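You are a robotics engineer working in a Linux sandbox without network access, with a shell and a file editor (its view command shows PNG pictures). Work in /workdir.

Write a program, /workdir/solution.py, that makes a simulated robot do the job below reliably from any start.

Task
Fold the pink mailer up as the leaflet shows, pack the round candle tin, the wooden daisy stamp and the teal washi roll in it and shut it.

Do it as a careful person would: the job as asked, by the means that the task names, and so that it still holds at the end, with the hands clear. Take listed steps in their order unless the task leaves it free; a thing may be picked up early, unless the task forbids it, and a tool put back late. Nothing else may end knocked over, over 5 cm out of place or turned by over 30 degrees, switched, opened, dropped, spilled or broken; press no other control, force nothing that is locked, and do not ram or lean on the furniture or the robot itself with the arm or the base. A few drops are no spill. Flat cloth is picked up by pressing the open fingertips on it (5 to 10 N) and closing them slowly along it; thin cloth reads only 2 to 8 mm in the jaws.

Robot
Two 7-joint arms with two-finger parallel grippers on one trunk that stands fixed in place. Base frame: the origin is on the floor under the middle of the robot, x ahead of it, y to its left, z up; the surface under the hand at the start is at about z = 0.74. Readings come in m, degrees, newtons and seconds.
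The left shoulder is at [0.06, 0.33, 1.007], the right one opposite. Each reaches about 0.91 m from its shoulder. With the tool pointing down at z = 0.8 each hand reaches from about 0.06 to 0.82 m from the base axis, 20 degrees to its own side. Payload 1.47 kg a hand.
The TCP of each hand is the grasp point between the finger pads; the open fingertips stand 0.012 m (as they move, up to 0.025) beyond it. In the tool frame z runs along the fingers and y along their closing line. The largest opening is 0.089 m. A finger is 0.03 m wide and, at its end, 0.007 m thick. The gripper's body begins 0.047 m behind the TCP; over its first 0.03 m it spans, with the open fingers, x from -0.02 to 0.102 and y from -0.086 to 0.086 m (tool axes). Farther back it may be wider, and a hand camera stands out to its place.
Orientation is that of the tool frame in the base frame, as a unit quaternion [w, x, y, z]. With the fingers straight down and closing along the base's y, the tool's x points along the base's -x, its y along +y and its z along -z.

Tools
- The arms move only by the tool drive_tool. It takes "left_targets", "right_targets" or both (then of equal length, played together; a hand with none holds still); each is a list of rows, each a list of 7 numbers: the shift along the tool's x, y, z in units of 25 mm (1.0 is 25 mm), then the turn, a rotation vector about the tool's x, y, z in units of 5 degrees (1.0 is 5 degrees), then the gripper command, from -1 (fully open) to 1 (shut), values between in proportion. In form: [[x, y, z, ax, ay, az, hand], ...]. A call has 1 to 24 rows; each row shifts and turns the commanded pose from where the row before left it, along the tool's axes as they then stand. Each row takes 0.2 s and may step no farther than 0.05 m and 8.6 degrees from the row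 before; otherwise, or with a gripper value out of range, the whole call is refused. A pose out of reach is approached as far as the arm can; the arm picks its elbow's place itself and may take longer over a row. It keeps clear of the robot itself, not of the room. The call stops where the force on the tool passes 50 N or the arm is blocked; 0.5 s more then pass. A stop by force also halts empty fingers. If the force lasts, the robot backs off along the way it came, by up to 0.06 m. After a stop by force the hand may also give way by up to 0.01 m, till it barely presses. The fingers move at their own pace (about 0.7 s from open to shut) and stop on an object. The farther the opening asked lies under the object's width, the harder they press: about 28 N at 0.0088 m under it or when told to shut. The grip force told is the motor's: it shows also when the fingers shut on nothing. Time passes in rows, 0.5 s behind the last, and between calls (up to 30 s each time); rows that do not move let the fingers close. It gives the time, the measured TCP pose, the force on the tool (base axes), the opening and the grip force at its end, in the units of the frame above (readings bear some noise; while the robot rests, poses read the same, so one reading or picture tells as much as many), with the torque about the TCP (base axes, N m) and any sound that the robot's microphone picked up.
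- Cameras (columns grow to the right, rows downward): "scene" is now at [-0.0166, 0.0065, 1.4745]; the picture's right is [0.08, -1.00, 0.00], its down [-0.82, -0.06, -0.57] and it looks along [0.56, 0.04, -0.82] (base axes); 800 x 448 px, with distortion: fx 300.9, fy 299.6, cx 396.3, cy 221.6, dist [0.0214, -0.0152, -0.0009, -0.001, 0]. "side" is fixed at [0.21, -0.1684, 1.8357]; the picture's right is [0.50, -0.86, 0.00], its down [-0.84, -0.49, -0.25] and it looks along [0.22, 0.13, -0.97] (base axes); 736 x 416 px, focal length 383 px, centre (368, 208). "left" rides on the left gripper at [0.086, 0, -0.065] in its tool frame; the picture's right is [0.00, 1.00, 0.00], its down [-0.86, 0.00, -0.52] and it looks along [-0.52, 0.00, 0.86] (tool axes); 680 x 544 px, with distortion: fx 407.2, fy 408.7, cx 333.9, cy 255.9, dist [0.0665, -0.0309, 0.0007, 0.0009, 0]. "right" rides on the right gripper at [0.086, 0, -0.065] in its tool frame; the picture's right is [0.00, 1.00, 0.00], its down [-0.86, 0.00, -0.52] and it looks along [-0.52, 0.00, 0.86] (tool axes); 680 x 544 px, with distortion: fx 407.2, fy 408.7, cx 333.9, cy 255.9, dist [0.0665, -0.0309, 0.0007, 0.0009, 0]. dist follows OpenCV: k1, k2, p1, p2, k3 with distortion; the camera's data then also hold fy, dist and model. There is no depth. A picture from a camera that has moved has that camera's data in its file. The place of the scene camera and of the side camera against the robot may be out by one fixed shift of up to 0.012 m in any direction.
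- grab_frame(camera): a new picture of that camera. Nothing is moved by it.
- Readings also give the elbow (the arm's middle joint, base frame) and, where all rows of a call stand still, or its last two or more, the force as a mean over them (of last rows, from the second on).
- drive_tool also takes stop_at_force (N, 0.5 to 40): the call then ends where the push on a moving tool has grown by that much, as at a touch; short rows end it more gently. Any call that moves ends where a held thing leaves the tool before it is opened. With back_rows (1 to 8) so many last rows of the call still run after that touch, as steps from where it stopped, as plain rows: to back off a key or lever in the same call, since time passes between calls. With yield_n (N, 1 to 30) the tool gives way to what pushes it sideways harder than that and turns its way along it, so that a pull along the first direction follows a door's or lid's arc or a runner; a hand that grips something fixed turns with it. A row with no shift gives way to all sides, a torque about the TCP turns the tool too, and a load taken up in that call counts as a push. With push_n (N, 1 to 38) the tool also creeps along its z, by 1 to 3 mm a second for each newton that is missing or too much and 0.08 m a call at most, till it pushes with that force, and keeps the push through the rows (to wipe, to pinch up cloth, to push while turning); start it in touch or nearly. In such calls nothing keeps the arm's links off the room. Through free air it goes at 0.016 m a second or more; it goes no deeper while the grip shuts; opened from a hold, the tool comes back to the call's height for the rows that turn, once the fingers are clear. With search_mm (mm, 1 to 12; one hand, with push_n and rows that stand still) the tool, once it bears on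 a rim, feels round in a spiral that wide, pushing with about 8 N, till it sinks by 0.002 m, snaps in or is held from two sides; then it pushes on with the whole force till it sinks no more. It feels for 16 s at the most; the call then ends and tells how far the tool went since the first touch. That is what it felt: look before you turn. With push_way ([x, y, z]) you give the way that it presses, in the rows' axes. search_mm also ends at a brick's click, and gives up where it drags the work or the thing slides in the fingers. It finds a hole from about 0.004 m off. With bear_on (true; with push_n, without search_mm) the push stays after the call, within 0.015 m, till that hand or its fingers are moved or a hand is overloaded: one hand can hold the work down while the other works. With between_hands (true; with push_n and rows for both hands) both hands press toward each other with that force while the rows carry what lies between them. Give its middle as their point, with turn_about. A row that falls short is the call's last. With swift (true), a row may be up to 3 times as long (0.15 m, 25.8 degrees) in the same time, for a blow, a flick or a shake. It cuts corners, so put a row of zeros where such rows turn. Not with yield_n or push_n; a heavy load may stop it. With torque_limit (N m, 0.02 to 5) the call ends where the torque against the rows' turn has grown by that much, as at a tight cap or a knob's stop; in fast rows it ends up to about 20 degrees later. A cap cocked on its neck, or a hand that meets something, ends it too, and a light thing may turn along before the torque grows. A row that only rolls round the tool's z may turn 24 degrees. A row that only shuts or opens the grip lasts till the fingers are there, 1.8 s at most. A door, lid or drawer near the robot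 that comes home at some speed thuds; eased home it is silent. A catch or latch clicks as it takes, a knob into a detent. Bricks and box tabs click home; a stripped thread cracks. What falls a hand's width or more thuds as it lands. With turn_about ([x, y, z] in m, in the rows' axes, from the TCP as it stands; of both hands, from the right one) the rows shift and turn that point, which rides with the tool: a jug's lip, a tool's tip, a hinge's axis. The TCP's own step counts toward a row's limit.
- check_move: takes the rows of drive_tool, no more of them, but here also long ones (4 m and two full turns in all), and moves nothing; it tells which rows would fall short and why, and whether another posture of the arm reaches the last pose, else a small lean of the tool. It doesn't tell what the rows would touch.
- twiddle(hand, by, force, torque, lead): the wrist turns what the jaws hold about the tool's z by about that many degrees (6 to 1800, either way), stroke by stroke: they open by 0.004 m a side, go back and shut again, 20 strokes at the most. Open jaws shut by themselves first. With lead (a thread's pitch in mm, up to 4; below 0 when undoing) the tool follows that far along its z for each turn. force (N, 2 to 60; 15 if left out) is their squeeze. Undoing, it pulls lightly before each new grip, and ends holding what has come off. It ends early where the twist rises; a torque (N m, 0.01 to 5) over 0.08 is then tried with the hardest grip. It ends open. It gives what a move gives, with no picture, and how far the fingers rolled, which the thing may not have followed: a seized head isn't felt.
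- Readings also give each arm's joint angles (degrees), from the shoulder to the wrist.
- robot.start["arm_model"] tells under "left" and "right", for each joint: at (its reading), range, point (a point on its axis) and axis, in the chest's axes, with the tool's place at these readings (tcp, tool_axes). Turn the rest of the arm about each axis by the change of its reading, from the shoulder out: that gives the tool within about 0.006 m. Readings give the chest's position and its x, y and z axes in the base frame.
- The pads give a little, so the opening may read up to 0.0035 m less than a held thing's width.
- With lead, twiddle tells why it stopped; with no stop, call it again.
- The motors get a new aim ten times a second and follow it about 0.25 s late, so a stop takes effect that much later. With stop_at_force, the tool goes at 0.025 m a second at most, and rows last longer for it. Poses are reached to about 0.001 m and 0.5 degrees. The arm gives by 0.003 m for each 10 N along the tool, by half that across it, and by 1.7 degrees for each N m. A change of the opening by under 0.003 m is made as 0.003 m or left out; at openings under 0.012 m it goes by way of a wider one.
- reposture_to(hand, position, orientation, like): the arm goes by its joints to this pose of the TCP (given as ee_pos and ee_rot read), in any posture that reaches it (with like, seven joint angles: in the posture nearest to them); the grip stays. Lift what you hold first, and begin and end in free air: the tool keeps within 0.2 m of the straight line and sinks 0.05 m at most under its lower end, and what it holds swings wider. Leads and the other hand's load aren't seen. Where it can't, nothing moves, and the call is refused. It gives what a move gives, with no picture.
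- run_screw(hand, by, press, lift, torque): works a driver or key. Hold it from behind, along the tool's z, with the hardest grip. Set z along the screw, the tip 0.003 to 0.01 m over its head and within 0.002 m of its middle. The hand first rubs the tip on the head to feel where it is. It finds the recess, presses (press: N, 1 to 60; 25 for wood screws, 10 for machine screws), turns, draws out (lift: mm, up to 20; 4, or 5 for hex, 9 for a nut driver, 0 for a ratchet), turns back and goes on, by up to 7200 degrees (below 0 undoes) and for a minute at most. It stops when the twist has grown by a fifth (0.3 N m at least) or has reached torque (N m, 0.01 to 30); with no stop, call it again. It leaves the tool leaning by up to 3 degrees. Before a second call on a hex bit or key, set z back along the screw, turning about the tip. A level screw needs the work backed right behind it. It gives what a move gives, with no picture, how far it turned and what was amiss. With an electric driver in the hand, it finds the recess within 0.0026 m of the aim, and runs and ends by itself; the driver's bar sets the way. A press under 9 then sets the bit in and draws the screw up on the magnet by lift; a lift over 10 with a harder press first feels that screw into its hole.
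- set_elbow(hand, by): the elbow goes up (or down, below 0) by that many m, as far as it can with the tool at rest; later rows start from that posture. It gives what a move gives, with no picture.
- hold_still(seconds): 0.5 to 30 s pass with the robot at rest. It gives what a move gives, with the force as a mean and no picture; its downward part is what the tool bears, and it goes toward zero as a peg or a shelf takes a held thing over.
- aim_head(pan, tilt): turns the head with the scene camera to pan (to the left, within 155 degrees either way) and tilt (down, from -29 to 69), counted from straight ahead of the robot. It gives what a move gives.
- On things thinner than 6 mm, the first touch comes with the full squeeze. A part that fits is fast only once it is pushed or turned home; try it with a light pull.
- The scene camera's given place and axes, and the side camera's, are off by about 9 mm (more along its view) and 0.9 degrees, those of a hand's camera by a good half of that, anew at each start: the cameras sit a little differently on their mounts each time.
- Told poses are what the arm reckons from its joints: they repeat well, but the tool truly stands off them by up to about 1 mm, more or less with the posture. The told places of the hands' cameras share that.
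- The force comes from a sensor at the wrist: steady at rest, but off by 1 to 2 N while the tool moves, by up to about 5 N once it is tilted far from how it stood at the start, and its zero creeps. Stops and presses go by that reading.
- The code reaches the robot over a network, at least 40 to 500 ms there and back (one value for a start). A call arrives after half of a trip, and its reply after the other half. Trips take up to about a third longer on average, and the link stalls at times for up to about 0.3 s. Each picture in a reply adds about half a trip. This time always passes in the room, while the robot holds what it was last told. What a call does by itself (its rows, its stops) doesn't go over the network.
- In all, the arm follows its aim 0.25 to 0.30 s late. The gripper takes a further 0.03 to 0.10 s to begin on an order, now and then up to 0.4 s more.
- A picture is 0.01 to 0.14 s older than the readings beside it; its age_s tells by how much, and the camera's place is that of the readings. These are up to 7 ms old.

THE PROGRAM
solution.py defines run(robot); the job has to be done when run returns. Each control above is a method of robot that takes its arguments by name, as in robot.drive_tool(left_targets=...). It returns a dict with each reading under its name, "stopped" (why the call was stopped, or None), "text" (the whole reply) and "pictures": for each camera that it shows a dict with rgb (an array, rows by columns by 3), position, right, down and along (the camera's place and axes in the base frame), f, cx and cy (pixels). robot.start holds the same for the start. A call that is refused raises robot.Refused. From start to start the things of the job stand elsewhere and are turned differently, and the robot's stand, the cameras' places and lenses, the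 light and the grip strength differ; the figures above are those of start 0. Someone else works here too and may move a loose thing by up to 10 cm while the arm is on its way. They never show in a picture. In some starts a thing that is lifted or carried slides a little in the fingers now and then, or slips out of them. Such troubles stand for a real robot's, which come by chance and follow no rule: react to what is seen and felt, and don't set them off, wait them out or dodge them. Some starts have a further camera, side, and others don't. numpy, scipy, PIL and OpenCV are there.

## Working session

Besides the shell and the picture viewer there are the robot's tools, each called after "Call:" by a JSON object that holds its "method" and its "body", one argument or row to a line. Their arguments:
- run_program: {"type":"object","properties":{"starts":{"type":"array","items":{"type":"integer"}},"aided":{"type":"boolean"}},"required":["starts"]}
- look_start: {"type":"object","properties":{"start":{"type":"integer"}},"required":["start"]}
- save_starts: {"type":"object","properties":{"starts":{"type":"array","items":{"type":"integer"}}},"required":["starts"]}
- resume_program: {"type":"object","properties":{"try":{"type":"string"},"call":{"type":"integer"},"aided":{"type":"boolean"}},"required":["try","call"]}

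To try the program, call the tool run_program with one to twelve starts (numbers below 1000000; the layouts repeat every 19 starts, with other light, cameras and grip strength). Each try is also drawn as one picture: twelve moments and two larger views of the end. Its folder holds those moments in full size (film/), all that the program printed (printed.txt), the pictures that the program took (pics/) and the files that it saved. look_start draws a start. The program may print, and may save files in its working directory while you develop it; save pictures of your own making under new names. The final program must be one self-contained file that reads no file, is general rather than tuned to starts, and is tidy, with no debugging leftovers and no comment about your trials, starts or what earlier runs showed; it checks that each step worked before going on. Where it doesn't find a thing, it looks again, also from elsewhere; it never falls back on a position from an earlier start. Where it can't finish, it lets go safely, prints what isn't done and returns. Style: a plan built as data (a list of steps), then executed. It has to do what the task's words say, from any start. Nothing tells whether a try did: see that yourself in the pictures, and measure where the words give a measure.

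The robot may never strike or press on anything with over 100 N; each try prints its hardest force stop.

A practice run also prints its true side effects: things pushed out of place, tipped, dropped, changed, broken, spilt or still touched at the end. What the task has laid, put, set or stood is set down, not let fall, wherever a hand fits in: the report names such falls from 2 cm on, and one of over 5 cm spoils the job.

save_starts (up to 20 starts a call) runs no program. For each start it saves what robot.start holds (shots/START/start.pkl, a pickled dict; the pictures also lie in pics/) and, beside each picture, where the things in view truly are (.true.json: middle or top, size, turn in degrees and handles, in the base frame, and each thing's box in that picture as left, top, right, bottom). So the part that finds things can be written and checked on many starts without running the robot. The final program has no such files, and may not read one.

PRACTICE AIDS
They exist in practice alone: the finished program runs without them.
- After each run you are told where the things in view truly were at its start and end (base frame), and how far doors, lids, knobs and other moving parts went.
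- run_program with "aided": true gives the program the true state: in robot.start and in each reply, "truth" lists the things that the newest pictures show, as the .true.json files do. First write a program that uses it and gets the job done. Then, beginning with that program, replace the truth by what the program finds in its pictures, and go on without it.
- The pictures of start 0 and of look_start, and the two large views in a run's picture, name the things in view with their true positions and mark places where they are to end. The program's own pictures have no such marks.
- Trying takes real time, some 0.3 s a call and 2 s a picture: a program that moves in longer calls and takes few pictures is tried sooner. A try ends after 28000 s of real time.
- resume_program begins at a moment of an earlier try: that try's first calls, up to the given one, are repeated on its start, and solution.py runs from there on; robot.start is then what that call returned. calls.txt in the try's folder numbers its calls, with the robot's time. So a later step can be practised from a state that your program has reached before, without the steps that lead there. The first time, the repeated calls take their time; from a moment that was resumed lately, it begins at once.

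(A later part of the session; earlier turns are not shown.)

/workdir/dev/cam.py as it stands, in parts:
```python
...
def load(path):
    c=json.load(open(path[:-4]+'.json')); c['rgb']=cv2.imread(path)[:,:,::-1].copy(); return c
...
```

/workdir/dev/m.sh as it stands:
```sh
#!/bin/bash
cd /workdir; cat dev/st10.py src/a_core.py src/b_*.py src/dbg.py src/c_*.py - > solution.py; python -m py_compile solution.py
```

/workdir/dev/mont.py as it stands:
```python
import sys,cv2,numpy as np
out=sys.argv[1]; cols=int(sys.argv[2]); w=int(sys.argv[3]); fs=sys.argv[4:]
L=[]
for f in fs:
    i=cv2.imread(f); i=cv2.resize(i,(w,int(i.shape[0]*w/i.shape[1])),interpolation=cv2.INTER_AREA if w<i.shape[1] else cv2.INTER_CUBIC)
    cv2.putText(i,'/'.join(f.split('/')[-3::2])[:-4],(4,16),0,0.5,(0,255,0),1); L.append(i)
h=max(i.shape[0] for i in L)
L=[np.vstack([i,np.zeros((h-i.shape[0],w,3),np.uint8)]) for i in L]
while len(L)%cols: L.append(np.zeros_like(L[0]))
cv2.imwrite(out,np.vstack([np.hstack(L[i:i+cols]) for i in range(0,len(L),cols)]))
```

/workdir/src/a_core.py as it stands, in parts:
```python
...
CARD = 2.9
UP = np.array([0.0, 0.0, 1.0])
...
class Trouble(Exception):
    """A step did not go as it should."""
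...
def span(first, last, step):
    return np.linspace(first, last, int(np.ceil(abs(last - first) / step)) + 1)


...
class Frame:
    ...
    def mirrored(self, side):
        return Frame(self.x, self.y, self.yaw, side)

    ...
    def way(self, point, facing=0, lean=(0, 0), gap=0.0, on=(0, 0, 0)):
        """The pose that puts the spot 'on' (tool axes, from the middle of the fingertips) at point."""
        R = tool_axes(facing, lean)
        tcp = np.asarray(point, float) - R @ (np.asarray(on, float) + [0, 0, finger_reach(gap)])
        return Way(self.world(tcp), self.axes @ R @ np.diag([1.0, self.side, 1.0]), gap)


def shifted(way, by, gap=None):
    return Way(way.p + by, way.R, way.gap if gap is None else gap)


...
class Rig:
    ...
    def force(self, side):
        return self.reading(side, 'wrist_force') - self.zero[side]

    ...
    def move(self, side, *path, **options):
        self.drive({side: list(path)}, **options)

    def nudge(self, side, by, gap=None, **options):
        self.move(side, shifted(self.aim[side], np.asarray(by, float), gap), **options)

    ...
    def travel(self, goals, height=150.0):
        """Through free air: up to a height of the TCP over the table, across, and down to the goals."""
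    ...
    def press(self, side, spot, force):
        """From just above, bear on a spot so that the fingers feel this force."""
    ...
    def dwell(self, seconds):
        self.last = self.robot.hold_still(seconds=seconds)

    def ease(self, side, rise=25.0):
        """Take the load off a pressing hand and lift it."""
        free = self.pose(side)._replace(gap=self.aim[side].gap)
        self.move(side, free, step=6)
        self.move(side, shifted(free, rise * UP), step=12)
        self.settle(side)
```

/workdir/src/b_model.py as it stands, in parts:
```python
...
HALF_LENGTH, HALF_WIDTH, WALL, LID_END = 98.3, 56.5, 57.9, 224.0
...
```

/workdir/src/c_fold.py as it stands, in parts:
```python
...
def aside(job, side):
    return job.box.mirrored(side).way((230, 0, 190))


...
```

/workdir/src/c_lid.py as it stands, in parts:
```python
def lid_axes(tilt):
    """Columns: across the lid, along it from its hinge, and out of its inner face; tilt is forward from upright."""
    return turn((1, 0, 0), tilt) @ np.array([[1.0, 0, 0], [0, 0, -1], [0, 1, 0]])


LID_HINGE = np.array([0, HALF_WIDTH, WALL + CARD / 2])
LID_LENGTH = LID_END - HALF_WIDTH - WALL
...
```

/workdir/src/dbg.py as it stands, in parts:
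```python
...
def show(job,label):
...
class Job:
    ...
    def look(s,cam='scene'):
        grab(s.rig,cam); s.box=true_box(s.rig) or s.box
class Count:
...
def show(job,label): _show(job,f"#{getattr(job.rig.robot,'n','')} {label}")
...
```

Call:
{"method": "resume_program", "body": {
  "try": "064_start10",
  "call": 248,
  "aided": true
}}

```text
start 10: the program ran to its end; ended at 577 s after 23 calls; force stops 0; side effects: none; picture: runs/065_start10/film.png
truly, at the start (base frame, m): pink mailer middle [0.484, -0.014, 0.741], turned -90.0 degrees; round candle tin middle [0.559, -0.463, 0.751], turned 125.0 degrees; pink mailer inside top [0.488, -0.014, 0.743], turned -90.0 degrees; wooden daisy stamp middle [0.558, 0.318, 0.749], turned 98.0 degrees; washi roll middle [0.74, -0.199, 0.748], turned 161.0 degrees; pink mailer left outer wall middle [0.483, 0.114, 0.741], turned to -0.0 degrees (shut 90.0, open 0.0); pink mailer left wall top middle [0.483, 0.146, 0.741], turned to 0.0 degrees (shut 90.0, open 0.0); pink mailer left front ear middle [0.399, 0.106, 0.741], turned to -0.0 degrees (shut 90.0, open 0.0); pink mailer left inner wall middle [0.483, 0.178, 0.741], turned to 0.0 degrees (shut 90.0, open 0.0); pink mailer right inner wall middle [0.485, -0.205, 0.741], turned to 0.0 degrees (shut 90.0, open 0.0); washi roll middle [0.47, 0.26, 0.748], turned 0.0 degrees; pink mailer left back ear middle [0.567, 0.106, 0.741], turned to 0.0 degrees (shut 90.0, open 0.0); pink mailer right wall top middle [0.484, -0.174, 0.741], turned to 0.0 degrees (shut 90.0, open 0.0); pink mailer right front ear middle [0.4, -0.134, 0.741], turned to -0.0 degrees (shut 90.0, open 0.0); pink mailer front wall middle [0.399, -0.014, 0.741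], turned to 0.0 degrees (shut 90.0, open 0.0); pink mailer right outer wall middle [0.484, -0.141, 0.741], turned to -0.0 degrees (shut 90.0, open 0.0)
truly, at the end (base frame, m): pink mailer middle [0.461, -0.026, 0.741], turned -91.0 degrees; round candle tin middle [0.559, -0.463, 0.751], turned 125.0 degrees; pink mailer inside top [0.465, -0.026, 0.743], turned -91.0 degrees; wooden daisy stamp middle [0.558, 0.318, 0.749], turned 98.0 degrees; washi roll middle [0.74, -0.199, 0.748], turned 161.0 degrees; pink mailer left lid wing middle [0.534, 0.06, 0.857], turned to 88.7 degrees (shut 90.0, open 0.0); pink mailer right lid wing middle [0.531, -0.111, 0.857], turned to 98.6 degrees (shut 90.0, open 0.0); pink mailer left wall top middle [0.463, 0.069, 0.799], turned to 91.8 degrees (shut 90.0, open 0.0); pink mailer right wall top middle [0.46, -0.121, 0.799], turned to 91.9 degrees (shut 90.0, open 0.0); washi roll middle [0.47, 0.26, 0.748], turned 0.0 degrees; pink mailer left outer wall middle [0.463, 0.072, 0.771], turned to 89.5 degrees (shut 90.0, open 0.0); pink mailer left inner wall middle [0.463, 0.065, 0.771], turned to 87.5 degrees (shut 90.0, open 0.0); pink mailer right outer wall middle [0.46, -0.125, 0.771], turned to 89.5 degrees (shut 90.0, open 0.0); pink mailer right inner wall middle [0.46, -0.117, 0.771], turned to 87.4 degrees (shut 90.0, open 0.0); pink mailer right front ear middle [0.428, -0.121, 0.769], turned to 89.5 degrees (shut 90.0, open 0.0); pink mailer tuck flap middle [0.568, -0.028, 0.91], turned to 68.4 degrees (shut 90.0, open 0.0)
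truly, parts that move: pink mailer left outer wall turns from 90 (shut) to 0 (open) degrees: -0 at the start, -0 to 89.5 on the way, 89.5 at the end; pink mailer left wall top turns from 90 (shut) to 0 (open) degrees: 0 at the start, 0 to 91.9 on the way, 91.8 at the end; pink mailer left front ear turns from 90 (shut) to 0 (open) degrees: -0 at the start, -0 to -0 on the way, -0 at the end; pink mailer left inner wall turns from 90 (shut) to 0 (open) degrees: 0 at the start, 0 to 87.5 on the way, 87.5 at the end; pink mailer right inner wall turns from 90 (shut) to 0 (open) degrees: 0 at the start, 0 to 87.4 on the way, 87.4 at the end; pink mailer left back ear turns from 90 (shut) to 0 (open) degrees: 0 at the start, 0 to 0 on the way, 0 at the end; pink mailer right wall top turns from 90 (shut) to 0 (open) degrees: 0 at the start, 0 to 92 on the way, 91.9 at the end; pink mailer right front ear turns from 90 (shut) to 0 (open) degrees: -0 at the start, -0 to 89.5 on the way, 89.5 at the end
#249 folded | F=91 B=89 eRF=90 oL=90 oR=90 tL=92 iL=87 iR=87 lid=-70 wR=99 tuck=111 | ([0, 0, 1], 0.0, 0) L[-16, -11, 7][-1, -2, 28] R[31, 146, 111][-2, 1, 3]
#253 off | B=91 tR=92 tuck=55 |  L[-16, -11, 8][0, -2, 28]
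#256 (-35, 48) | lid=-37 |  L[-16, -11, 8][-1, -3, 30]
#257 (-25, 55) | lid=-27 tuck=57 |  L[-16, -11, 8][-1, -3, 30]
#258 (-15, 63) | lid=-17 tuck=63 |  L[-16, -11, 8][0, -2, 30]
#259 (-8, 80) | lid=-9 tuck=78 |  L[-16, -11, 8][0, -3, 30]
#260 (-15, 100) | lid=-16 tuck=96 |  L[-16, -11, 8][0, -1, 26]
#261 (-35, 120) | lid=-36 tuck=116 |  L[-16, -11, 8][-1, -3, 30] R[25, 84, 159][-1, 1, 2]
#262 (-48, 130) | lid=-50 |  L[-16, -11, 8][-1, -3, 30] R[25, 106, 149][0, 3, 7]
#263 (-60, 143) | lid=-64 |  L[-16, -11, 8][-1, -3, 30] R[25, 124, 135][-1, 9, 11]
#264 (-70, 158) | lid=-76 | ([0, -1, 1], -1.0, 0) L[-16, -12, 7][0, -3, 29] R[26, 138, 121][-1, 17, 17]
#265 off | lid=-37 tuck=68 |  L[-16, -12, 7][1, -2, 27]
#271 free | wL=89 | ([0, 0, 1], 0.0, 0)
```

```bash
cd /workdir; cat >> src/c_lid.py <<'E'


def shut(job, side):
    rig, frame = job.rig, job.box.mirrored(side)
    other = job.box.mirrored(-side)
    spot = other.way((HALF_LENGTH + CARD / 2, 0, WALL + CARD), 0, (20, 0), 64, on=(-7, 0, 0))
    rig.travel({-side: shifted(spot, 30 * UP)})
    rig.press(-side, spot, 24 * UP); show(job, 'held')

    def on_lid(tilt, reach):
        return LID_HINGE + lid_axes(tilt) @ [0, reach, -CARD / 2]

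    def behind(tilt, reach, gap, lean=0.0):
        return frame.way(on_lid(tilt, reach), 0, (0, -lean), gap, on=(0, -gap / 2, 0))

    def astride(tilt, reach, angle):
        front = LID_HINGE + lid_axes(tilt) @ [0, LID_LENGTH, 0] + lid_axes(tilt + angle) @ [0, 31, -CARD / 2]
        _, ahead, down = on_lid(tilt, reach) - front
        return behind(tilt, reach, np.hypot(ahead, down), np.degrees(np.arctan2(down, ahead)))

    fork = frame.way((0, 152, 128), 0, (0, 0), 86, on=(0, -43, 0))
    rig.travel({side: shifted(fork, 75 * UP)}, 240)
    rig.move(side, fork, step=15); show(job, 'fork')
    rig.move(side, *(behind(t, 88, 80) for t in span(-20, 15, 9)), step=12); show(job, 15)
    for t in (25, 35, 45, 55):
        rig.move(side, behind(t, 88, 76), step=8); show(job, t)
        if np.linalg.norm(rig.force(side)) > 14: raise Trouble('hard')
    for p in ((55, 86, 55), (55, 83, 70), (55, 80, 85), (55, 76, 100), (56, 72, 112), (62, 72, 112), (69, 72, 111)):
        rig.move(side, astride(*p), step=6); show(job, p)
        if np.linalg.norm(rig.force(side)) > 14: raise Trouble('hard')
    rig.move(side, behind(69, 72, 60, 12), behind(70, 76, 64, 0), step=6); show(job, 'let')
    for t in (76, 82, 87, 90, 93):
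        rig.move(side, behind(t, 88, 64), step=6); show(job, t)
    rig.move(side, behind(75, 88, 64), step=6); show(job, 'off')
    rig.nudge(side, 60 * UP); show(job, 'off')
E
dev/m.sh <<'E'
@guarded
def run(robot):
    job=Job(Count(robot,271)); rig=job.rig; rig.aim[1]=rig.aim[1]._replace(gap=0); rig.aim[-1]=rig.aim[-1]._replace(gap=0)
    shut(job,1)
    rig.travel({1:aside(job,1)},240); rig.ease(-1); rig.travel({-1:aside(job,-1)},240); rig.dwell(10); job.look(); show(job,'free')
E
```

```text
(no output)
```

Call:
{"method": "resume_program", "body": {
  "try": "065_start10",
  "call": 271,
  "aided": true
}}

```text
start 10: the program ran to its end; ended at 637 s after 33 calls; force stops 0; side effects: none; picture: runs/066_start10/film.png
truly, at the start (base frame, m): pink mailer middle [0.484, -0.014, 0.741], turned -90.0 degrees; round candle tin middle [0.559, -0.463, 0.751], turned 125.0 degrees; pink mailer inside top [0.488, -0.014, 0.743], turned -90.0 degrees; wooden daisy stamp middle [0.558, 0.318, 0.749], turned 98.0 degrees; washi roll middle [0.74, -0.199, 0.748], turned 161.0 degrees; pink mailer left outer wall middle [0.483, 0.114, 0.741], turned to -0.0 degrees (shut 90.0, open 0.0); pink mailer left wall top middle [0.483, 0.146, 0.741], turned to 0.0 degrees (shut 90.0, open 0.0); pink mailer left front ear middle [0.399, 0.106, 0.741], turned to -0.0 degrees (shut 90.0, open 0.0); pink mailer left inner wall middle [0.483, 0.178, 0.741], turned to 0.0 degrees (shut 90.0, open 0.0); pink mailer right inner wall middle [0.485, -0.205, 0.741], turned to 0.0 degrees (shut 90.0, open 0.0); washi roll middle [0.47, 0.26, 0.748], turned 0.0 degrees; pink mailer left back ear middle [0.567, 0.106, 0.741], turned to 0.0 degrees (shut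 90.0, open 0.0); pink mailer right wall top middle [0.484, -0.174, 0.741], turned to 0.0 degrees (shut 90.0, open 0.0); pink mailer right front ear middle [0.4, -0.134, 0.741], turned to -0.0 degrees (shut 90.0, open 0.0); pink mailer front wall middle [0.399, -0.014, 0.741], turned to 0.0 degrees (shut 90.0, open 0.0); pink mailer right outer wall middle [0.484, -0.141, 0.741], turned to -0.0 degrees (shut 90.0, open 0.0)
truly, at the end (base frame, m): pink mailer middle [0.461, -0.027, 0.741], turned -91.0 degrees; round candle tin middle [0.559, -0.463, 0.751], turned 125.0 degrees; pink mailer inside top [0.465, -0.027, 0.743], turned -91.0 degrees; wooden daisy stamp middle [0.558, 0.318, 0.749], turned 98.0 degrees; washi roll middle [0.74, -0.199, 0.748], turned 161.0 degrees; pink mailer left lid wing middle [0.462, 0.061, 0.819], turned to 88.7 degrees (shut 90.0, open 0.0); pink mailer right lid wing middle [0.459, -0.111, 0.819], turned to 98.5 degrees (shut 90.0, open 0.0); pink mailer left wall top middle [0.463, 0.068, 0.799], turned to 91.8 degrees (shut 90.0, open 0.0); pink mailer right wall top middle [0.459, -0.122, 0.799], turned to 91.8 degrees (shut 90.0, open 0.0); washi roll middle [0.47, 0.26, 0.748], turned 0.0 degrees; pink mailer left outer wall middle [0.463, 0.072, 0.771], turned to 89.5 degrees (shut 90.0, open 0.0); pink mailer right outer wall middle [0.459, -0.125, 0.771], turned to 89.5 degrees (shut 90.0, open 0.0); pink mailer left inner wall middle [0.463, 0.065, 0.771], turned to 87.4 degrees (shut 90.0, open 0.0); pink mailer right inner wall middle [0.459, -0.118, 0.771], turned to 87.4 degrees (shut 90.0, open 0.0); pink mailer tuck flap middle [0.408, -0.026, 0.863], turned to 55.1 degrees (shut 90.0, open 0.0); pink mailer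 lid middle [0.475, -0.027, 0.835], turned to 49.2 degrees (shut 90.0, open 0.0)
truly, parts that move: pink mailer left outer wall turns from 90 (shut) to 0 (open) degrees: -0 at the start, -0 to 89.6 on the way, 89.5 at the end; pink mailer left wall top turns from 90 (shut) to 0 (open) degrees: 0 at the start, 0 to 91.9 on the way, 91.8 at the end; pink mailer left front ear turns from 90 (shut) to 0 (open) degrees: -0 at the start, -0 to -0 on the way, -0 at the end; pink mailer left inner wall turns from 90 (shut) to 0 (open) degrees: 0 at the start, 0 to 87.5 on the way, 87.4 at the end; pink mailer right inner wall turns from 90 (shut) to 0 (open) degrees: 0 at the start, 0 to 87.4 on the way, 87.4 at the end; pink mailer left back ear turns from 90 (shut) to 0 (open) degrees: 0 at the start, 0 to 89.5 on the way, 89.5 at the end; pink mailer right wall top turns from 90 (shut) to 0 (open) degrees: 0 at the start, 0 to 91.9 on the way, 91.8 at the end; pink mailer right front ear turns from 90 (shut) to 0 (open) degrees: -0 at the start, -0 to -0 on the way, -0 at the end
#275 held | F=91 B=91 eLB=90 oL=90 tL=92 iL=88 lid=-36 wL=89 wR=99 tuck=68 | ([0, 0, 2], 0.0, 0) L[-107, -2, 56][0, 1, 22]
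#277 fork | tR=92 lid=-38 tuck=75 | ([0, 0, 1], 0.0, 0) L[-107, -2, 56][0, -1, 24] R[0, 109, 127][-1, 0, 1]
#278 15 | lid=12 tuck=68 | ([0, 0, 2], 0.0, 0) L[-107, -2, 56][0, -1, 23] R[0, -5, 144][0, 1, 0]
#279 25 | lid=22 |  L[-107, -2, 56][0, -1, 24] R[0, -18, 139][0, 1, -1]
#280 35 | lid=32 |  L[-107, -2, 56][0, -1, 24] R[0, -32, 132][0, 2, -1]
#281 45 | lid=42 |  L[-107, -2, 56][0, -1, 24] R[-1, -43, 123][0, 2, 0]
#282 55 | lid=52 | ([0, 0, 1], 0.0, 0) L[-107, -2, 56][0, -1, 23] R[0, -53, 112][-1, 1, 1]
#283 (55, 86, 55) |  |  L[-107, -2, 56][0, -1, 24] R[0, -39, 112][0, 0, 1]
#284 (55, 83, 70) | tuck=73 |  L[-107, -2, 56][0, -1, 24] R[-1, -35, 107][0, 0, 1]
#285 (55, 80, 85) | tuck=83 |  L[-107, -2, 56][0, -1, 23] R[-1, -32, 104][-1, -1, 1]
#286 (55, 76, 100) | tuck=98 |  L[-107, -2, 56][0, -1, 23] R[0, -27, 100][0, -2, 1]
#287 (56, 72, 112) | lid=54 tuck=107 |  L[-107, -2, 56][0, -1, 24] R[0, -24, 97][1, -3, 2]
#288 (62, 72, 112) | lid=58 |  L[-107, -2, 56][0, -1, 24] R[0, -27, 87][1, 0, 1]
   LIMIT right [79, 6, -36, 140, -47, 21, 177]
#289 (69, 72, 111) | lid=66 tuck=112 |  L[-107, -2, 56][0, 0, 23] R[0, -29, 78][1, -1, 2]
#290 let | lid=68 tuck=68 |  L[-107, -2, 56][0, -1, 23] R[0, -47, 87][1, 1, 1]
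#291 76 | iR=87 lid=74 |  L[-107, -2, 56][0, -1, 23] R[0, -61, 82][0, 2, 1]
#292 82 | lid=80 |  L[-107, -2, 56][0, -1, 24] R[-1, -63, 74][0, 1, 1]
#293 87 | lid=84 tuck=62 |  L[-107, -2, 56][0, -1, 23] R[-1, -63, 67][1, 0, 4]
#294 90 | tuck=57 |  L[-107, -2, 56][0, -1, 23] R[-1, -62, 64][2, 2, 6]
#295 93 | lid=86 tuck=54 |  L[-107, -2, 56][0, 0, 23] R[-1, -60, 62][3, 3, 9]
#296 off | lid=72 |  L[-107, -2, 56][0, -1, 23] R[0, -60, 84][0, 1, 0]
#297 off | lid=49 |  L[-107, -3, 56][0, -1, 24] R[0, -61, 144][0, 0, 0]
   >> stopped in row 3 (left hand): the held thing left the tool; the commanded pose is now the measured onetime: 622.3
#304 free | oR=90 |
```

```bash
cd /workdir; python - <<'E'
s=open('src/c_lid.py').read()
s=s.replace("def astride(tilt, reach, angle):","def astride(tilt, reach, angle, radius=31):").replace("@ [0, 31, -CARD / 2]","@ [0, radius, -CARD / 2]")
a=s.index("    for t in (25, 35"); b=s.index("    rig.move(side, behind(75, 88, 64)")
s=s[:a]+'''    rig.move(side, *(behind(t, 88, 76) for t in span(25, 55, 10)), step=8); show(job, 55)
    rig.move(side, *(astride(*p) for p in ((55, 86, 55), (55, 83, 70, 29), (55, 80, 85, 27), (55, 76, 100, 25), (56, 72, 114, 24), (62, 72, 114, 24))), step=6); show(job, 62)
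    for p in ((69, 72, 112, 24), (74, 72, 108, 22), (78, 72, 102, 20), (78, 72, 90, 18), (78, 74, 75, 14)):
        rig.move(side, astride(*p), step=6); show(job, p)
        if np.linalg.norm(rig.force(side)) > 14: raise Trouble('hard')
    rig.move(side, behind(78, 78, 48, 8), behind(79, 84, 54, 0), step=6); show(job, 'let')
    for t in (84, 88, 91, 94, 97):
        rig.move(side, behind(t, 88, 54), step=6); show(job, t)
'''+s[b:]
open('src/c_lid.py','w').write(s)
E
dev/m.sh <<'E'
@guarded
def run(robot):
    job=Job(Count(robot,271)); rig=job.rig; rig.aim[1]=rig.aim[1]._replace(gap=0); rig.aim[-1]=rig.aim[-1]._replace(gap=0)
    print(rig.arm[1].low, rig.arm[1].high)
    shut(job,1)
    rig.travel({1:aside(job,1)},240); rig.ease(-1); rig.travel({-1:aside(job,-1)},240); rig.dwell(10); job.look(); show(job,'free')
E
```

```text
(no output)
```

Call:
{"method": "resume_program", "body": {
  "try": "065_start10",
  "call": 271,
  "aided": true
}}

```text
start 10: the program ran to its end; ended at 634 s after 29 calls; force stops 0; side effects: none; picture: runs/067_start10/film.png
truly, at the start (base frame, m): pink mailer middle [0.484, -0.014, 0.741], turned -90.0 degrees; round candle tin middle [0.559, -0.463, 0.751], turned 125.0 degrees; pink mailer inside top [0.488, -0.014, 0.743], turned -90.0 degrees; wooden daisy stamp middle [0.558, 0.318, 0.749], turned 98.0 degrees; washi roll middle [0.74, -0.199, 0.748], turned 161.0 degrees; pink mailer left outer wall middle [0.483, 0.114, 0.741], turned to -0.0 degrees (shut 90.0, open 0.0); pink mailer left wall top middle [0.483, 0.146, 0.741], turned to 0.0 degrees (shut 90.0, open 0.0); pink mailer left front ear middle [0.399, 0.106, 0.741], turned to -0.0 degrees (shut 90.0, open 0.0); pink mailer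 left inner wall middle [0.483, 0.178, 0.741], turned to 0.0 degrees (shut 90.0, open 0.0); pink mailer right inner wall middle [0.485, -0.205, 0.741], turned to 0.0 degrees (shut 90.0, open 0.0); washi roll middle [0.47, 0.26, 0.748], turned 0.0 degrees; pink mailer left back ear middle [0.567, 0.106, 0.741], turned to 0.0 degrees (shut 90.0, open 0.0); pink mailer right wall top middle [0.484, -0.174, 0.741], turned to 0.0 degrees (shut 90.0, open 0.0); pink mailer right front ear middle [0.4, -0.134, 0.741], turned to -0.0 degrees (shut 90.0, open 0.0); pink mailer front wall middle [0.399, -0.014, 0.741], turned to 0.0 degrees (shut 90.0, open 0.0); pink mailer right outer wall middle [0.484, -0.141, 0.741], turned to -0.0 degrees (shut 90.0, open 0.0)
truly, at the end (base frame, m): pink mailer middle [0.458, -0.029, 0.741], turned -95.0 degrees; round candle tin middle [0.559, -0.463, 0.751], turned 125.0 degrees; pink mailer inside top [0.462, -0.029, 0.743], turned -95.0 degrees; wooden daisy stamp middle [0.558, 0.318, 0.749], turned 98.0 degrees; washi roll middle [0.74, -0.199, 0.748], turned 161.0 degrees; pink mailer right wall top middle [0.45, -0.124, 0.799], turned to 91.8 degrees (shut 90.0, open 0.0); pink mailer left wall top middle [0.465, 0.066, 0.799], turned to 91.8 degrees (shut 90.0, open 0.0); washi roll middle [0.47, 0.26, 0.748], turned 0.0 degrees; pink mailer right outer wall middle [0.45, -0.127, 0.771], turned to 89.5 degrees (shut 90.0, open 0.0); pink mailer left outer wall middle [0.465, 0.069, 0.771], turned to 89.5 degrees (shut 90.0, open 0.0); pink mailer right inner wall middle [0.45, -0.12, 0.771], turned to 87.5 degrees (shut 90.0, open 0.0); pink mailer right lid wing middle [0.451, -0.112, 0.776], turned to 98.5 degrees (shut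 90.0, open 0.0); pink mailer left lid wing middle [0.465, 0.058, 0.776], turned to 88.9 degrees (shut 90.0, open 0.0); pink mailer right front ear middle [0.418, -0.121, 0.77], turned to 89.5 degrees (shut 90.0, open 0.0); pink mailer left inner wall middle [0.465, 0.062, 0.771], turned to 87.5 degrees (shut 90.0, open 0.0); pink mailer lid middle [0.458, -0.029, 0.797], turned to 91.1 degrees (shut 90.0, open 0.0)
truly, parts that move: pink mailer left outer wall turns from 90 (shut) to 0 (open) degrees: -0 at the start, -0 to 90 on the way, 89.5 at the end; pink mailer left wall top turns from 90 (shut) to 0 (open) degrees: 0 at the start, 0 to 91.8 on the way, 91.8 at the end; pink mailer left front ear turns from 90 (shut) to 0 (open) degrees: -0 at the start, -0 to -0 on the way, -0 at the end; pink mailer left inner wall turns from 90 (shut) to 0 (open) degrees: 0 at the start, 0 to 87.5 on the way, 87.5 at the end; pink mailer right inner wall turns from 90 (shut) to 0 (open) degrees: 0 at the start, 0 to 87.5 on the way, 87.5 at the end; pink mailer left back ear turns from 90 (shut) to 0 (open) degrees: 0 at the start, 0 to 0 on the way, 0 at the end; pink mailer right wall top turns from 90 (shut) to 0 (open) degrees: 0 at the start, 0 to 91.9 on the way, 91.8 at the end; pink mailer right front ear turns from 90 (shut) to 0 (open) degrees: -0 at the start, -0 to 89.5 on the way, 89.5 at the end
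[-175. -116. -175.   -3. -175.  -95. -175.] [175. 118. 175. 181. 175. 178. 175.]
#275 held | F=91 B=91 oL=90 tL=92 tR=92 iL=88 lid=-36 wL=89 wR=99 tuck=68 | ([0, 0, 2], 0.0, 0) L[-107, -2, 56][0, -1, 23]
#277 fork | iR=87 tuck=73 | ([0, 1, 1], 0.0, 0) L[-107, -2, 56][-1, -2, 25] R[1, 109, 129][-1, 0, 1]
#278 15 | lid=12 tuck=68 | ([0, 0, 2], 0.0, 0) L[-107, -2, 56][-1, -2, 24] R[1, -5, 144][0, 1, 0]
#279 55 | eRF=90 lid=52 | ([0, 0, 1], 0.0, 0) L[-107, -2, 56][-1, -2, 25] R[0, -53, 111][0, 1, 2]
   >> stopped in row 9 (right hand): the held thing left the tool; the commanded pose is now the measured onetime: 599.3
#281 62 | lid=59 tuck=111 | ([0, 2, 1], 0.0, 0) L[-107, -1, 57][0, 0, 5] R[1, -25, 92][2, -1, 3]
#282 (69, 72, 112, 24) | lid=66 tuck=108 | ([0, 3, 1], 0.0, 0) L[-107, -1, 57][0, 0, 4] R[0, -28, 81][0, 0, 2]
#283 (74, 72, 108, 22) | lid=72 tuck=105 |  L[-107, -1, 57][0, 1, 4] R[0, -30, 74][1, -1, 3]
#284 (78, 72, 102, 20) | lid=75 tuck=102 | ([0, 4, 1], 0.0, 0) L[-107, -1, 57][0, 0, 5] R[0, -32, 70][0, 1, 3]
#285 (78, 72, 90, 18) |  | ([0, 3, 1], 0.0, 0) L[-107, -2, 57][0, 0, 4] R[0, -34, 70][0, 1, 2]
#286 (78, 74, 75, 14) |  | ([1, 2, 1], -1.0, 0) L[-107, -2, 57][0, 0, 4] R[0, -37, 73][0, 1, 0]
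#287 let | lid=76 | ([2, -2, 2], -3.0, 0) L[-107, -2, 57][0, 0, 4] R[0, -52, 77][1, 1, 1]
#288 84 | lid=81 tuck=98 | ([3, -3, 2], -4.0, 0) L[-107, -2, 57][0, 0, 4] R[0, -57, 71][1, 2, 2]
#289 88 | lid=86 tuck=94 | ([3, -3, 1], -4.0, 0) L[-107, -2, 57][0, 0, 4] R[0, -57, 64][0, 1, 3]
#290 91 | lid=89 tuck=91 |  L[-107, -2, 57][0, 0, 4] R[0, -58, 60][1, 2, 3]
#291 94 | lid=91 tuck=88 |  L[-107, -2, 57][0, 0, 4] R[0, -57, 57][1, 1, 6]
#292 97 |  |  L[-107, -2, 57][0, 0, 4] R[0, -54, 55][3, 3, 10]
#293 off |  |  L[-107, -2, 57][0, 0, 4] R[0, -60, 83][0, 0, 0]
#294 off |  |  L[-107, -2, 57][0, 0, 4] R[1, -61, 143][0, 0, 0]
#300 free | oR=90 | ([0, 0, 1], 0.0, 0)
```

View /workdir/runs/067_start10/film.png

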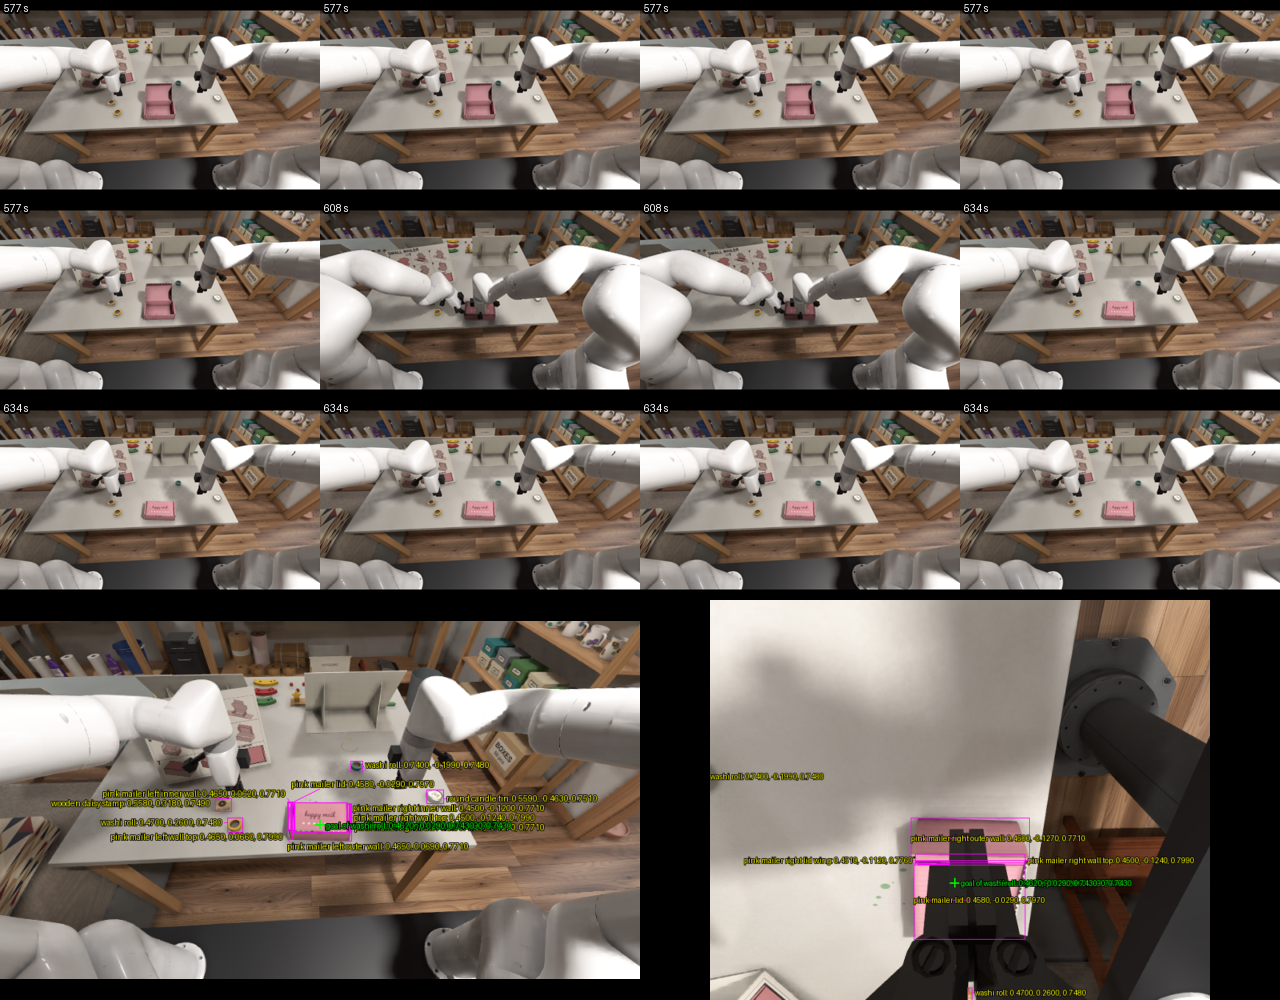

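```bash
cd /workdir; for r in runs/00[2-9]* runs/01[0-9]* runs/02* runs/03[01]*; do echo "$r: $(grep -h '^def ' $r/solution.py | grep -v -E 'def (cos|sin|wrap|unit|turn|span|r1|r0|show|grab)' | tail -4 | cut -c5-22 | tr '\n' ' ')"; done | cut -c1-120; python - <<'E'
import json,glob
for n in range(19):
    T={}
    for c in ('scene','side','left','right'):
        try: d=json.load(open(f'/workdir/shots/{n}/pics/000_{c}.true.json'))
        except Exception: continue
        d=d if isinstance(d,list) else d.get('things',d)
        for t in d:
            if 'moves' in t or 'inside' in t['name']: continue
            T[(t['name'],tuple(t.get('centre',t.get('top'))))]=t
    print(n,[(k[0].split()[-1][:5],[round(v*1000) for v in k[1]],t.get('yaw')) for k,t in T.items()])
print(list(T.values())[:2])
E
```

```text
runs/002_start0: q2R(q): return Rot R2q(R): rot(axis,deg): run(robot): 
runs/003_start10: q2R(q): return Rot R2q(R): rot(axis,deg): run(robot): 
runs/004_start10: ext(gap): return n gcmd(gap): return  O(yaw,lx=0,ly=0): run(robot): 
runs/005_start10: ext(gap): return n gcmd(gap): return  O(yaw,lx=0,ly=0): run(robot): 
runs/006_start10: ext(gap): return n gcmd(gap): return  O(yaw,lx=0,ly=0): run(robot): 
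runs/007_start10: ext(gap): return n gcmd(gap): return  O(yaw,lx=0,ly=0): run(robot): 
runs/008_start10: ext(gap): return n gcmd(gap): return  O(yaw,lx=0,ly=0): run(robot): 
runs/009_start10: ext(gap): return n gcmd(gap): return  O(yaw,lx=0,ly=0): run(robot): 
runs/010_start10: ext(gap): return n gcmd(gap): return  O(yaw,lx=0,ly=0): run(robot): 
runs/011_start10: ext(gap): return n gcmd(gap): return  O(yaw,lx=0,ly=0): run(robot): 
runs/012_start10: ext(gap): return n gcmd(gap): return  O(yaw,lx=0,ly=0): run(robot): 
runs/013_start10: ext(gap): return n gcmd(gap): return  O(yaw,lx=0,ly=0): run(robot): 
runs/014_start10: ext(gap): return n gcmd(gap): return  O(yaw,lx=0,ly=0): run(robot): 
runs/015_start10: ext(gap): return n gcmd(gap): return  O(yaw,lx=0,ly=0): run(robot): 
runs/016_start10: ext(gap): return n gcmd(gap): return  O(yaw,lx=0,ly=0): run(robot): 
runs/017_start10: ext(gap): return n gcmd(gap): return  O(yaw,lx=0,ly=0): run(robot): 
runs/018_start10: ext(gap): return n gcmd(gap): return  O(yaw,lx=0,ly=0): run(robot): 
runs/019_start10: ext(gap): return n gcmd(gap): return  O(yaw,lx=0,ly=0): run(robot): 
runs/020_start10: gcmd(gap): return  O(yaw,lx=0,ly=0): lift(b,h,edge,u,L, run(robot): 
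runs/021_start10: gcmd(gap): return  O(yaw,lx=0,ly=0): lift(b,h,edge,u,L, run(robot): 
runs/022_start10: gcmd(gap): return  O(yaw,lx=0,ly=0): lift(b,h,edge,u,L, run(robot): 
runs/023_start10: gcmd(gap): return  O(yaw,lx=0,ly=0): lift(b,h,edge,u,L, run(robot): 
runs/024_start10: lift(b,h,edge,n,u, front(b): back(b): run(robot): 
runs/025_start10: lift(b,h,edge,n,u, front(b): back(b): run(robot): 
runs/026_start10: lift(b,h,edge,n,u, front(b): back(b): run(robot): 
runs/027_start10: lift(b,h,edge,n,u, front(b): back(b): run(robot): 
runs/028_start10: lift(b,h,edge,n,u, front(b): back(b): run(robot): 
runs/029_start10: lift(b,h,edge,n,u, front(b): back(b): run(robot): 
runs/030_start10: lift(b,h,edge,n,u, front(b): back(b): run(robot): 
runs/031_start10: prise(job, side, e front_wall(job, si back_wall(job, sid run(robot): 
0 [('maile', [528, 32, 741], -117.0), ('tin', [417, -233, 751], -50.0), ('stamp', [438, 400, 749], 62.0), ('roll', [431, -350, 748], -132.0), ('roll', [420, 310, 748], 0.0)]
1 [('maile', [515, 97, 741], -101.0), ('tin', [401, -287, 751], -136.0), ('stamp', [546, 380, 749], 160.0), ('roll', [575, -146, 748], 87.0), ('roll', [470, 360, 748], 0.0)]
2 [('maile', [568, 226, 741], -72.0), ('tin', [714, -148, 751], -16.0), ('stamp', [685, 548, 749], 164.0), ('roll', [531, -97, 748], -130.0), ('roll', [570, 460, 748], 0.0)]
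3 [('maile', [574, 62, 741], -80.0), ('tin', [734, -223, 751], 158.0), ('stamp', [540, 435, 749], 167.0), ('roll', [591, -330, 748], 46.0), ('roll', [520, 360, 748], 0.0)]
4 [('maile', [635, 100, 741], 151.0), ('tin', [426, -180, 751], 122.0), ('stamp', [605, 437, 749], -54.0), ('roll', [596, -300, 748], -70.0), ('roll', [470, 410, 748], 0.0)]
5 [('maile', [602, 93, 741], -88.0), ('tin', [595, -205, 751], -45.0), ('stamp', [576, 499, 749], 112.0), ('roll', [731, -109, 748], 110.0), ('roll', [520, 410, 748], 0.0)]
6 [('maile', [488, 72, 741], -112.0), ('tin', [539, -207, 751], 122.0), ('stamp', [504, 387, 749], 174.0), ('roll', [408, -210, 748], 49.0), ('roll', [420, 410, 748], 0.0)]
7 [('maile', [521, 107, 741], -76.0), ('tin', [402, -104, 751], 179.0), ('stamp', [516, 398, 749], -150.0), ('roll', [453, -270, 748], 137.0), ('roll', [420, 360, 748], 0.0)]
8 [('maile', [456, 72, 741], -81.0), ('tin', [681, -190, 751], 37.0), ('stamp', [564, 392, 749], -173.0), ('roll', [378, -184, 748], 163.0)]
9 [('maile', [549, 147, 741], 51.0), ('tin', [352, -11, 751], -62.0), ('stamp', [468, 546, 749], -15.0), ('roll', [454, -148, 748], -155.0), ('roll', [420, 460, 748], 0.0)]
10 [('maile', [484, -14, 741], -90.0), ('tin', [559, -463, 751], 125.0), ('stamp', [558, 318, 749], 98.0), ('roll', [740, -199, 748], 161.0), ('roll', [470, 260, 748], 0.0)]
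11 [('maile', [483, -113, 741], -77.0), ('tin', [626, -289, 751], 100.0), ('stamp', [540, 377, 749], 7.0), ('roll', [392, -318, 748], -69.0)]
12 [('maile', [524, 17, 741], -133.0), ('tin', [505, -231, 751], 132.0), ('stamp', [542, 431, 749], 28.0), ('roll', [613, -270, 748], -155.0)]
13 [('maile', [463, -62, 741], -90.0), ('tin', [562, -467, 751], 81.0), ('stamp', [630, 256, 749], 46.0), ('roll', [709, -289, 748], 30.0), ('roll', [470, 260, 748], 0.0)]
14 [('maile', [481, -44, 741], -124.0), ('tin', [475, -315, 751], -46.0), ('stamp', [417, 154, 749], 101.0), ('roll', [583, -313, 748], -174.0), ('roll', [420, 310, 748], 0.0)]
15 [('maile', [546, 126, 741], -87.0), ('tin', [840, -39, 751], 75.0), ('stamp', [560, 546, 749], 143.0), ('roll', [562, -230, 748], -161.0), ('roll', [570, 410, 748], 0.0)]
16 [('maile', [554, 228, 741], 167.0), ('tin', [346, -69, 751], -93.0), ('stamp', [499, 418, 749], 177.0), ('roll', [433, -118, 748], -134.0), ('roll', [420, 460, 748], 0.0)]
17 [('maile', [531, 37, 741], -119.0), ('tin', [560, -204, 751], -55.0), ('stamp', [602, 332, 749], -109.0), ('roll', [527, -382, 748], -171.0), ('roll', [520, 310, 748], 0.0)]
18 [('maile', [597, -46, 741], -116.0), ('tin', [756, -336, 751], -131.0), ('stamp', [677, 263, 749], 68.0), ('roll', [611, -254, 748], 4.0), ('roll', [570, 260, 748], 0.0)]
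[{'name': 'pink mailer', 'centre': [0.597, -0.046, 0.741], 'size': [0.196, 0.113, 0.003], 'yaw': -116.0, 'tilt': 0, 'foot_top_z': [0.74, 0.743], 'box': [411, 190, 635, 345]}, {'name': 'round candle tin', 'centre': [0.756, -0.336, 0.751], 'size': [0.053, 0.053, 0.022], 'yaw': -131.0, 'tilt': 0, 'foot_top_z': [0.74, 0.762], 'box': [235, 366, 281, 410]}]
```

```bash
cd /workdir; python dev/mont.py v/all_a.png 3 640 $(for n in 1 2 4 9 11 12 14 16 18; do echo shots/$n/pics/000_scene.png; done)
```

```text
(no output)
```

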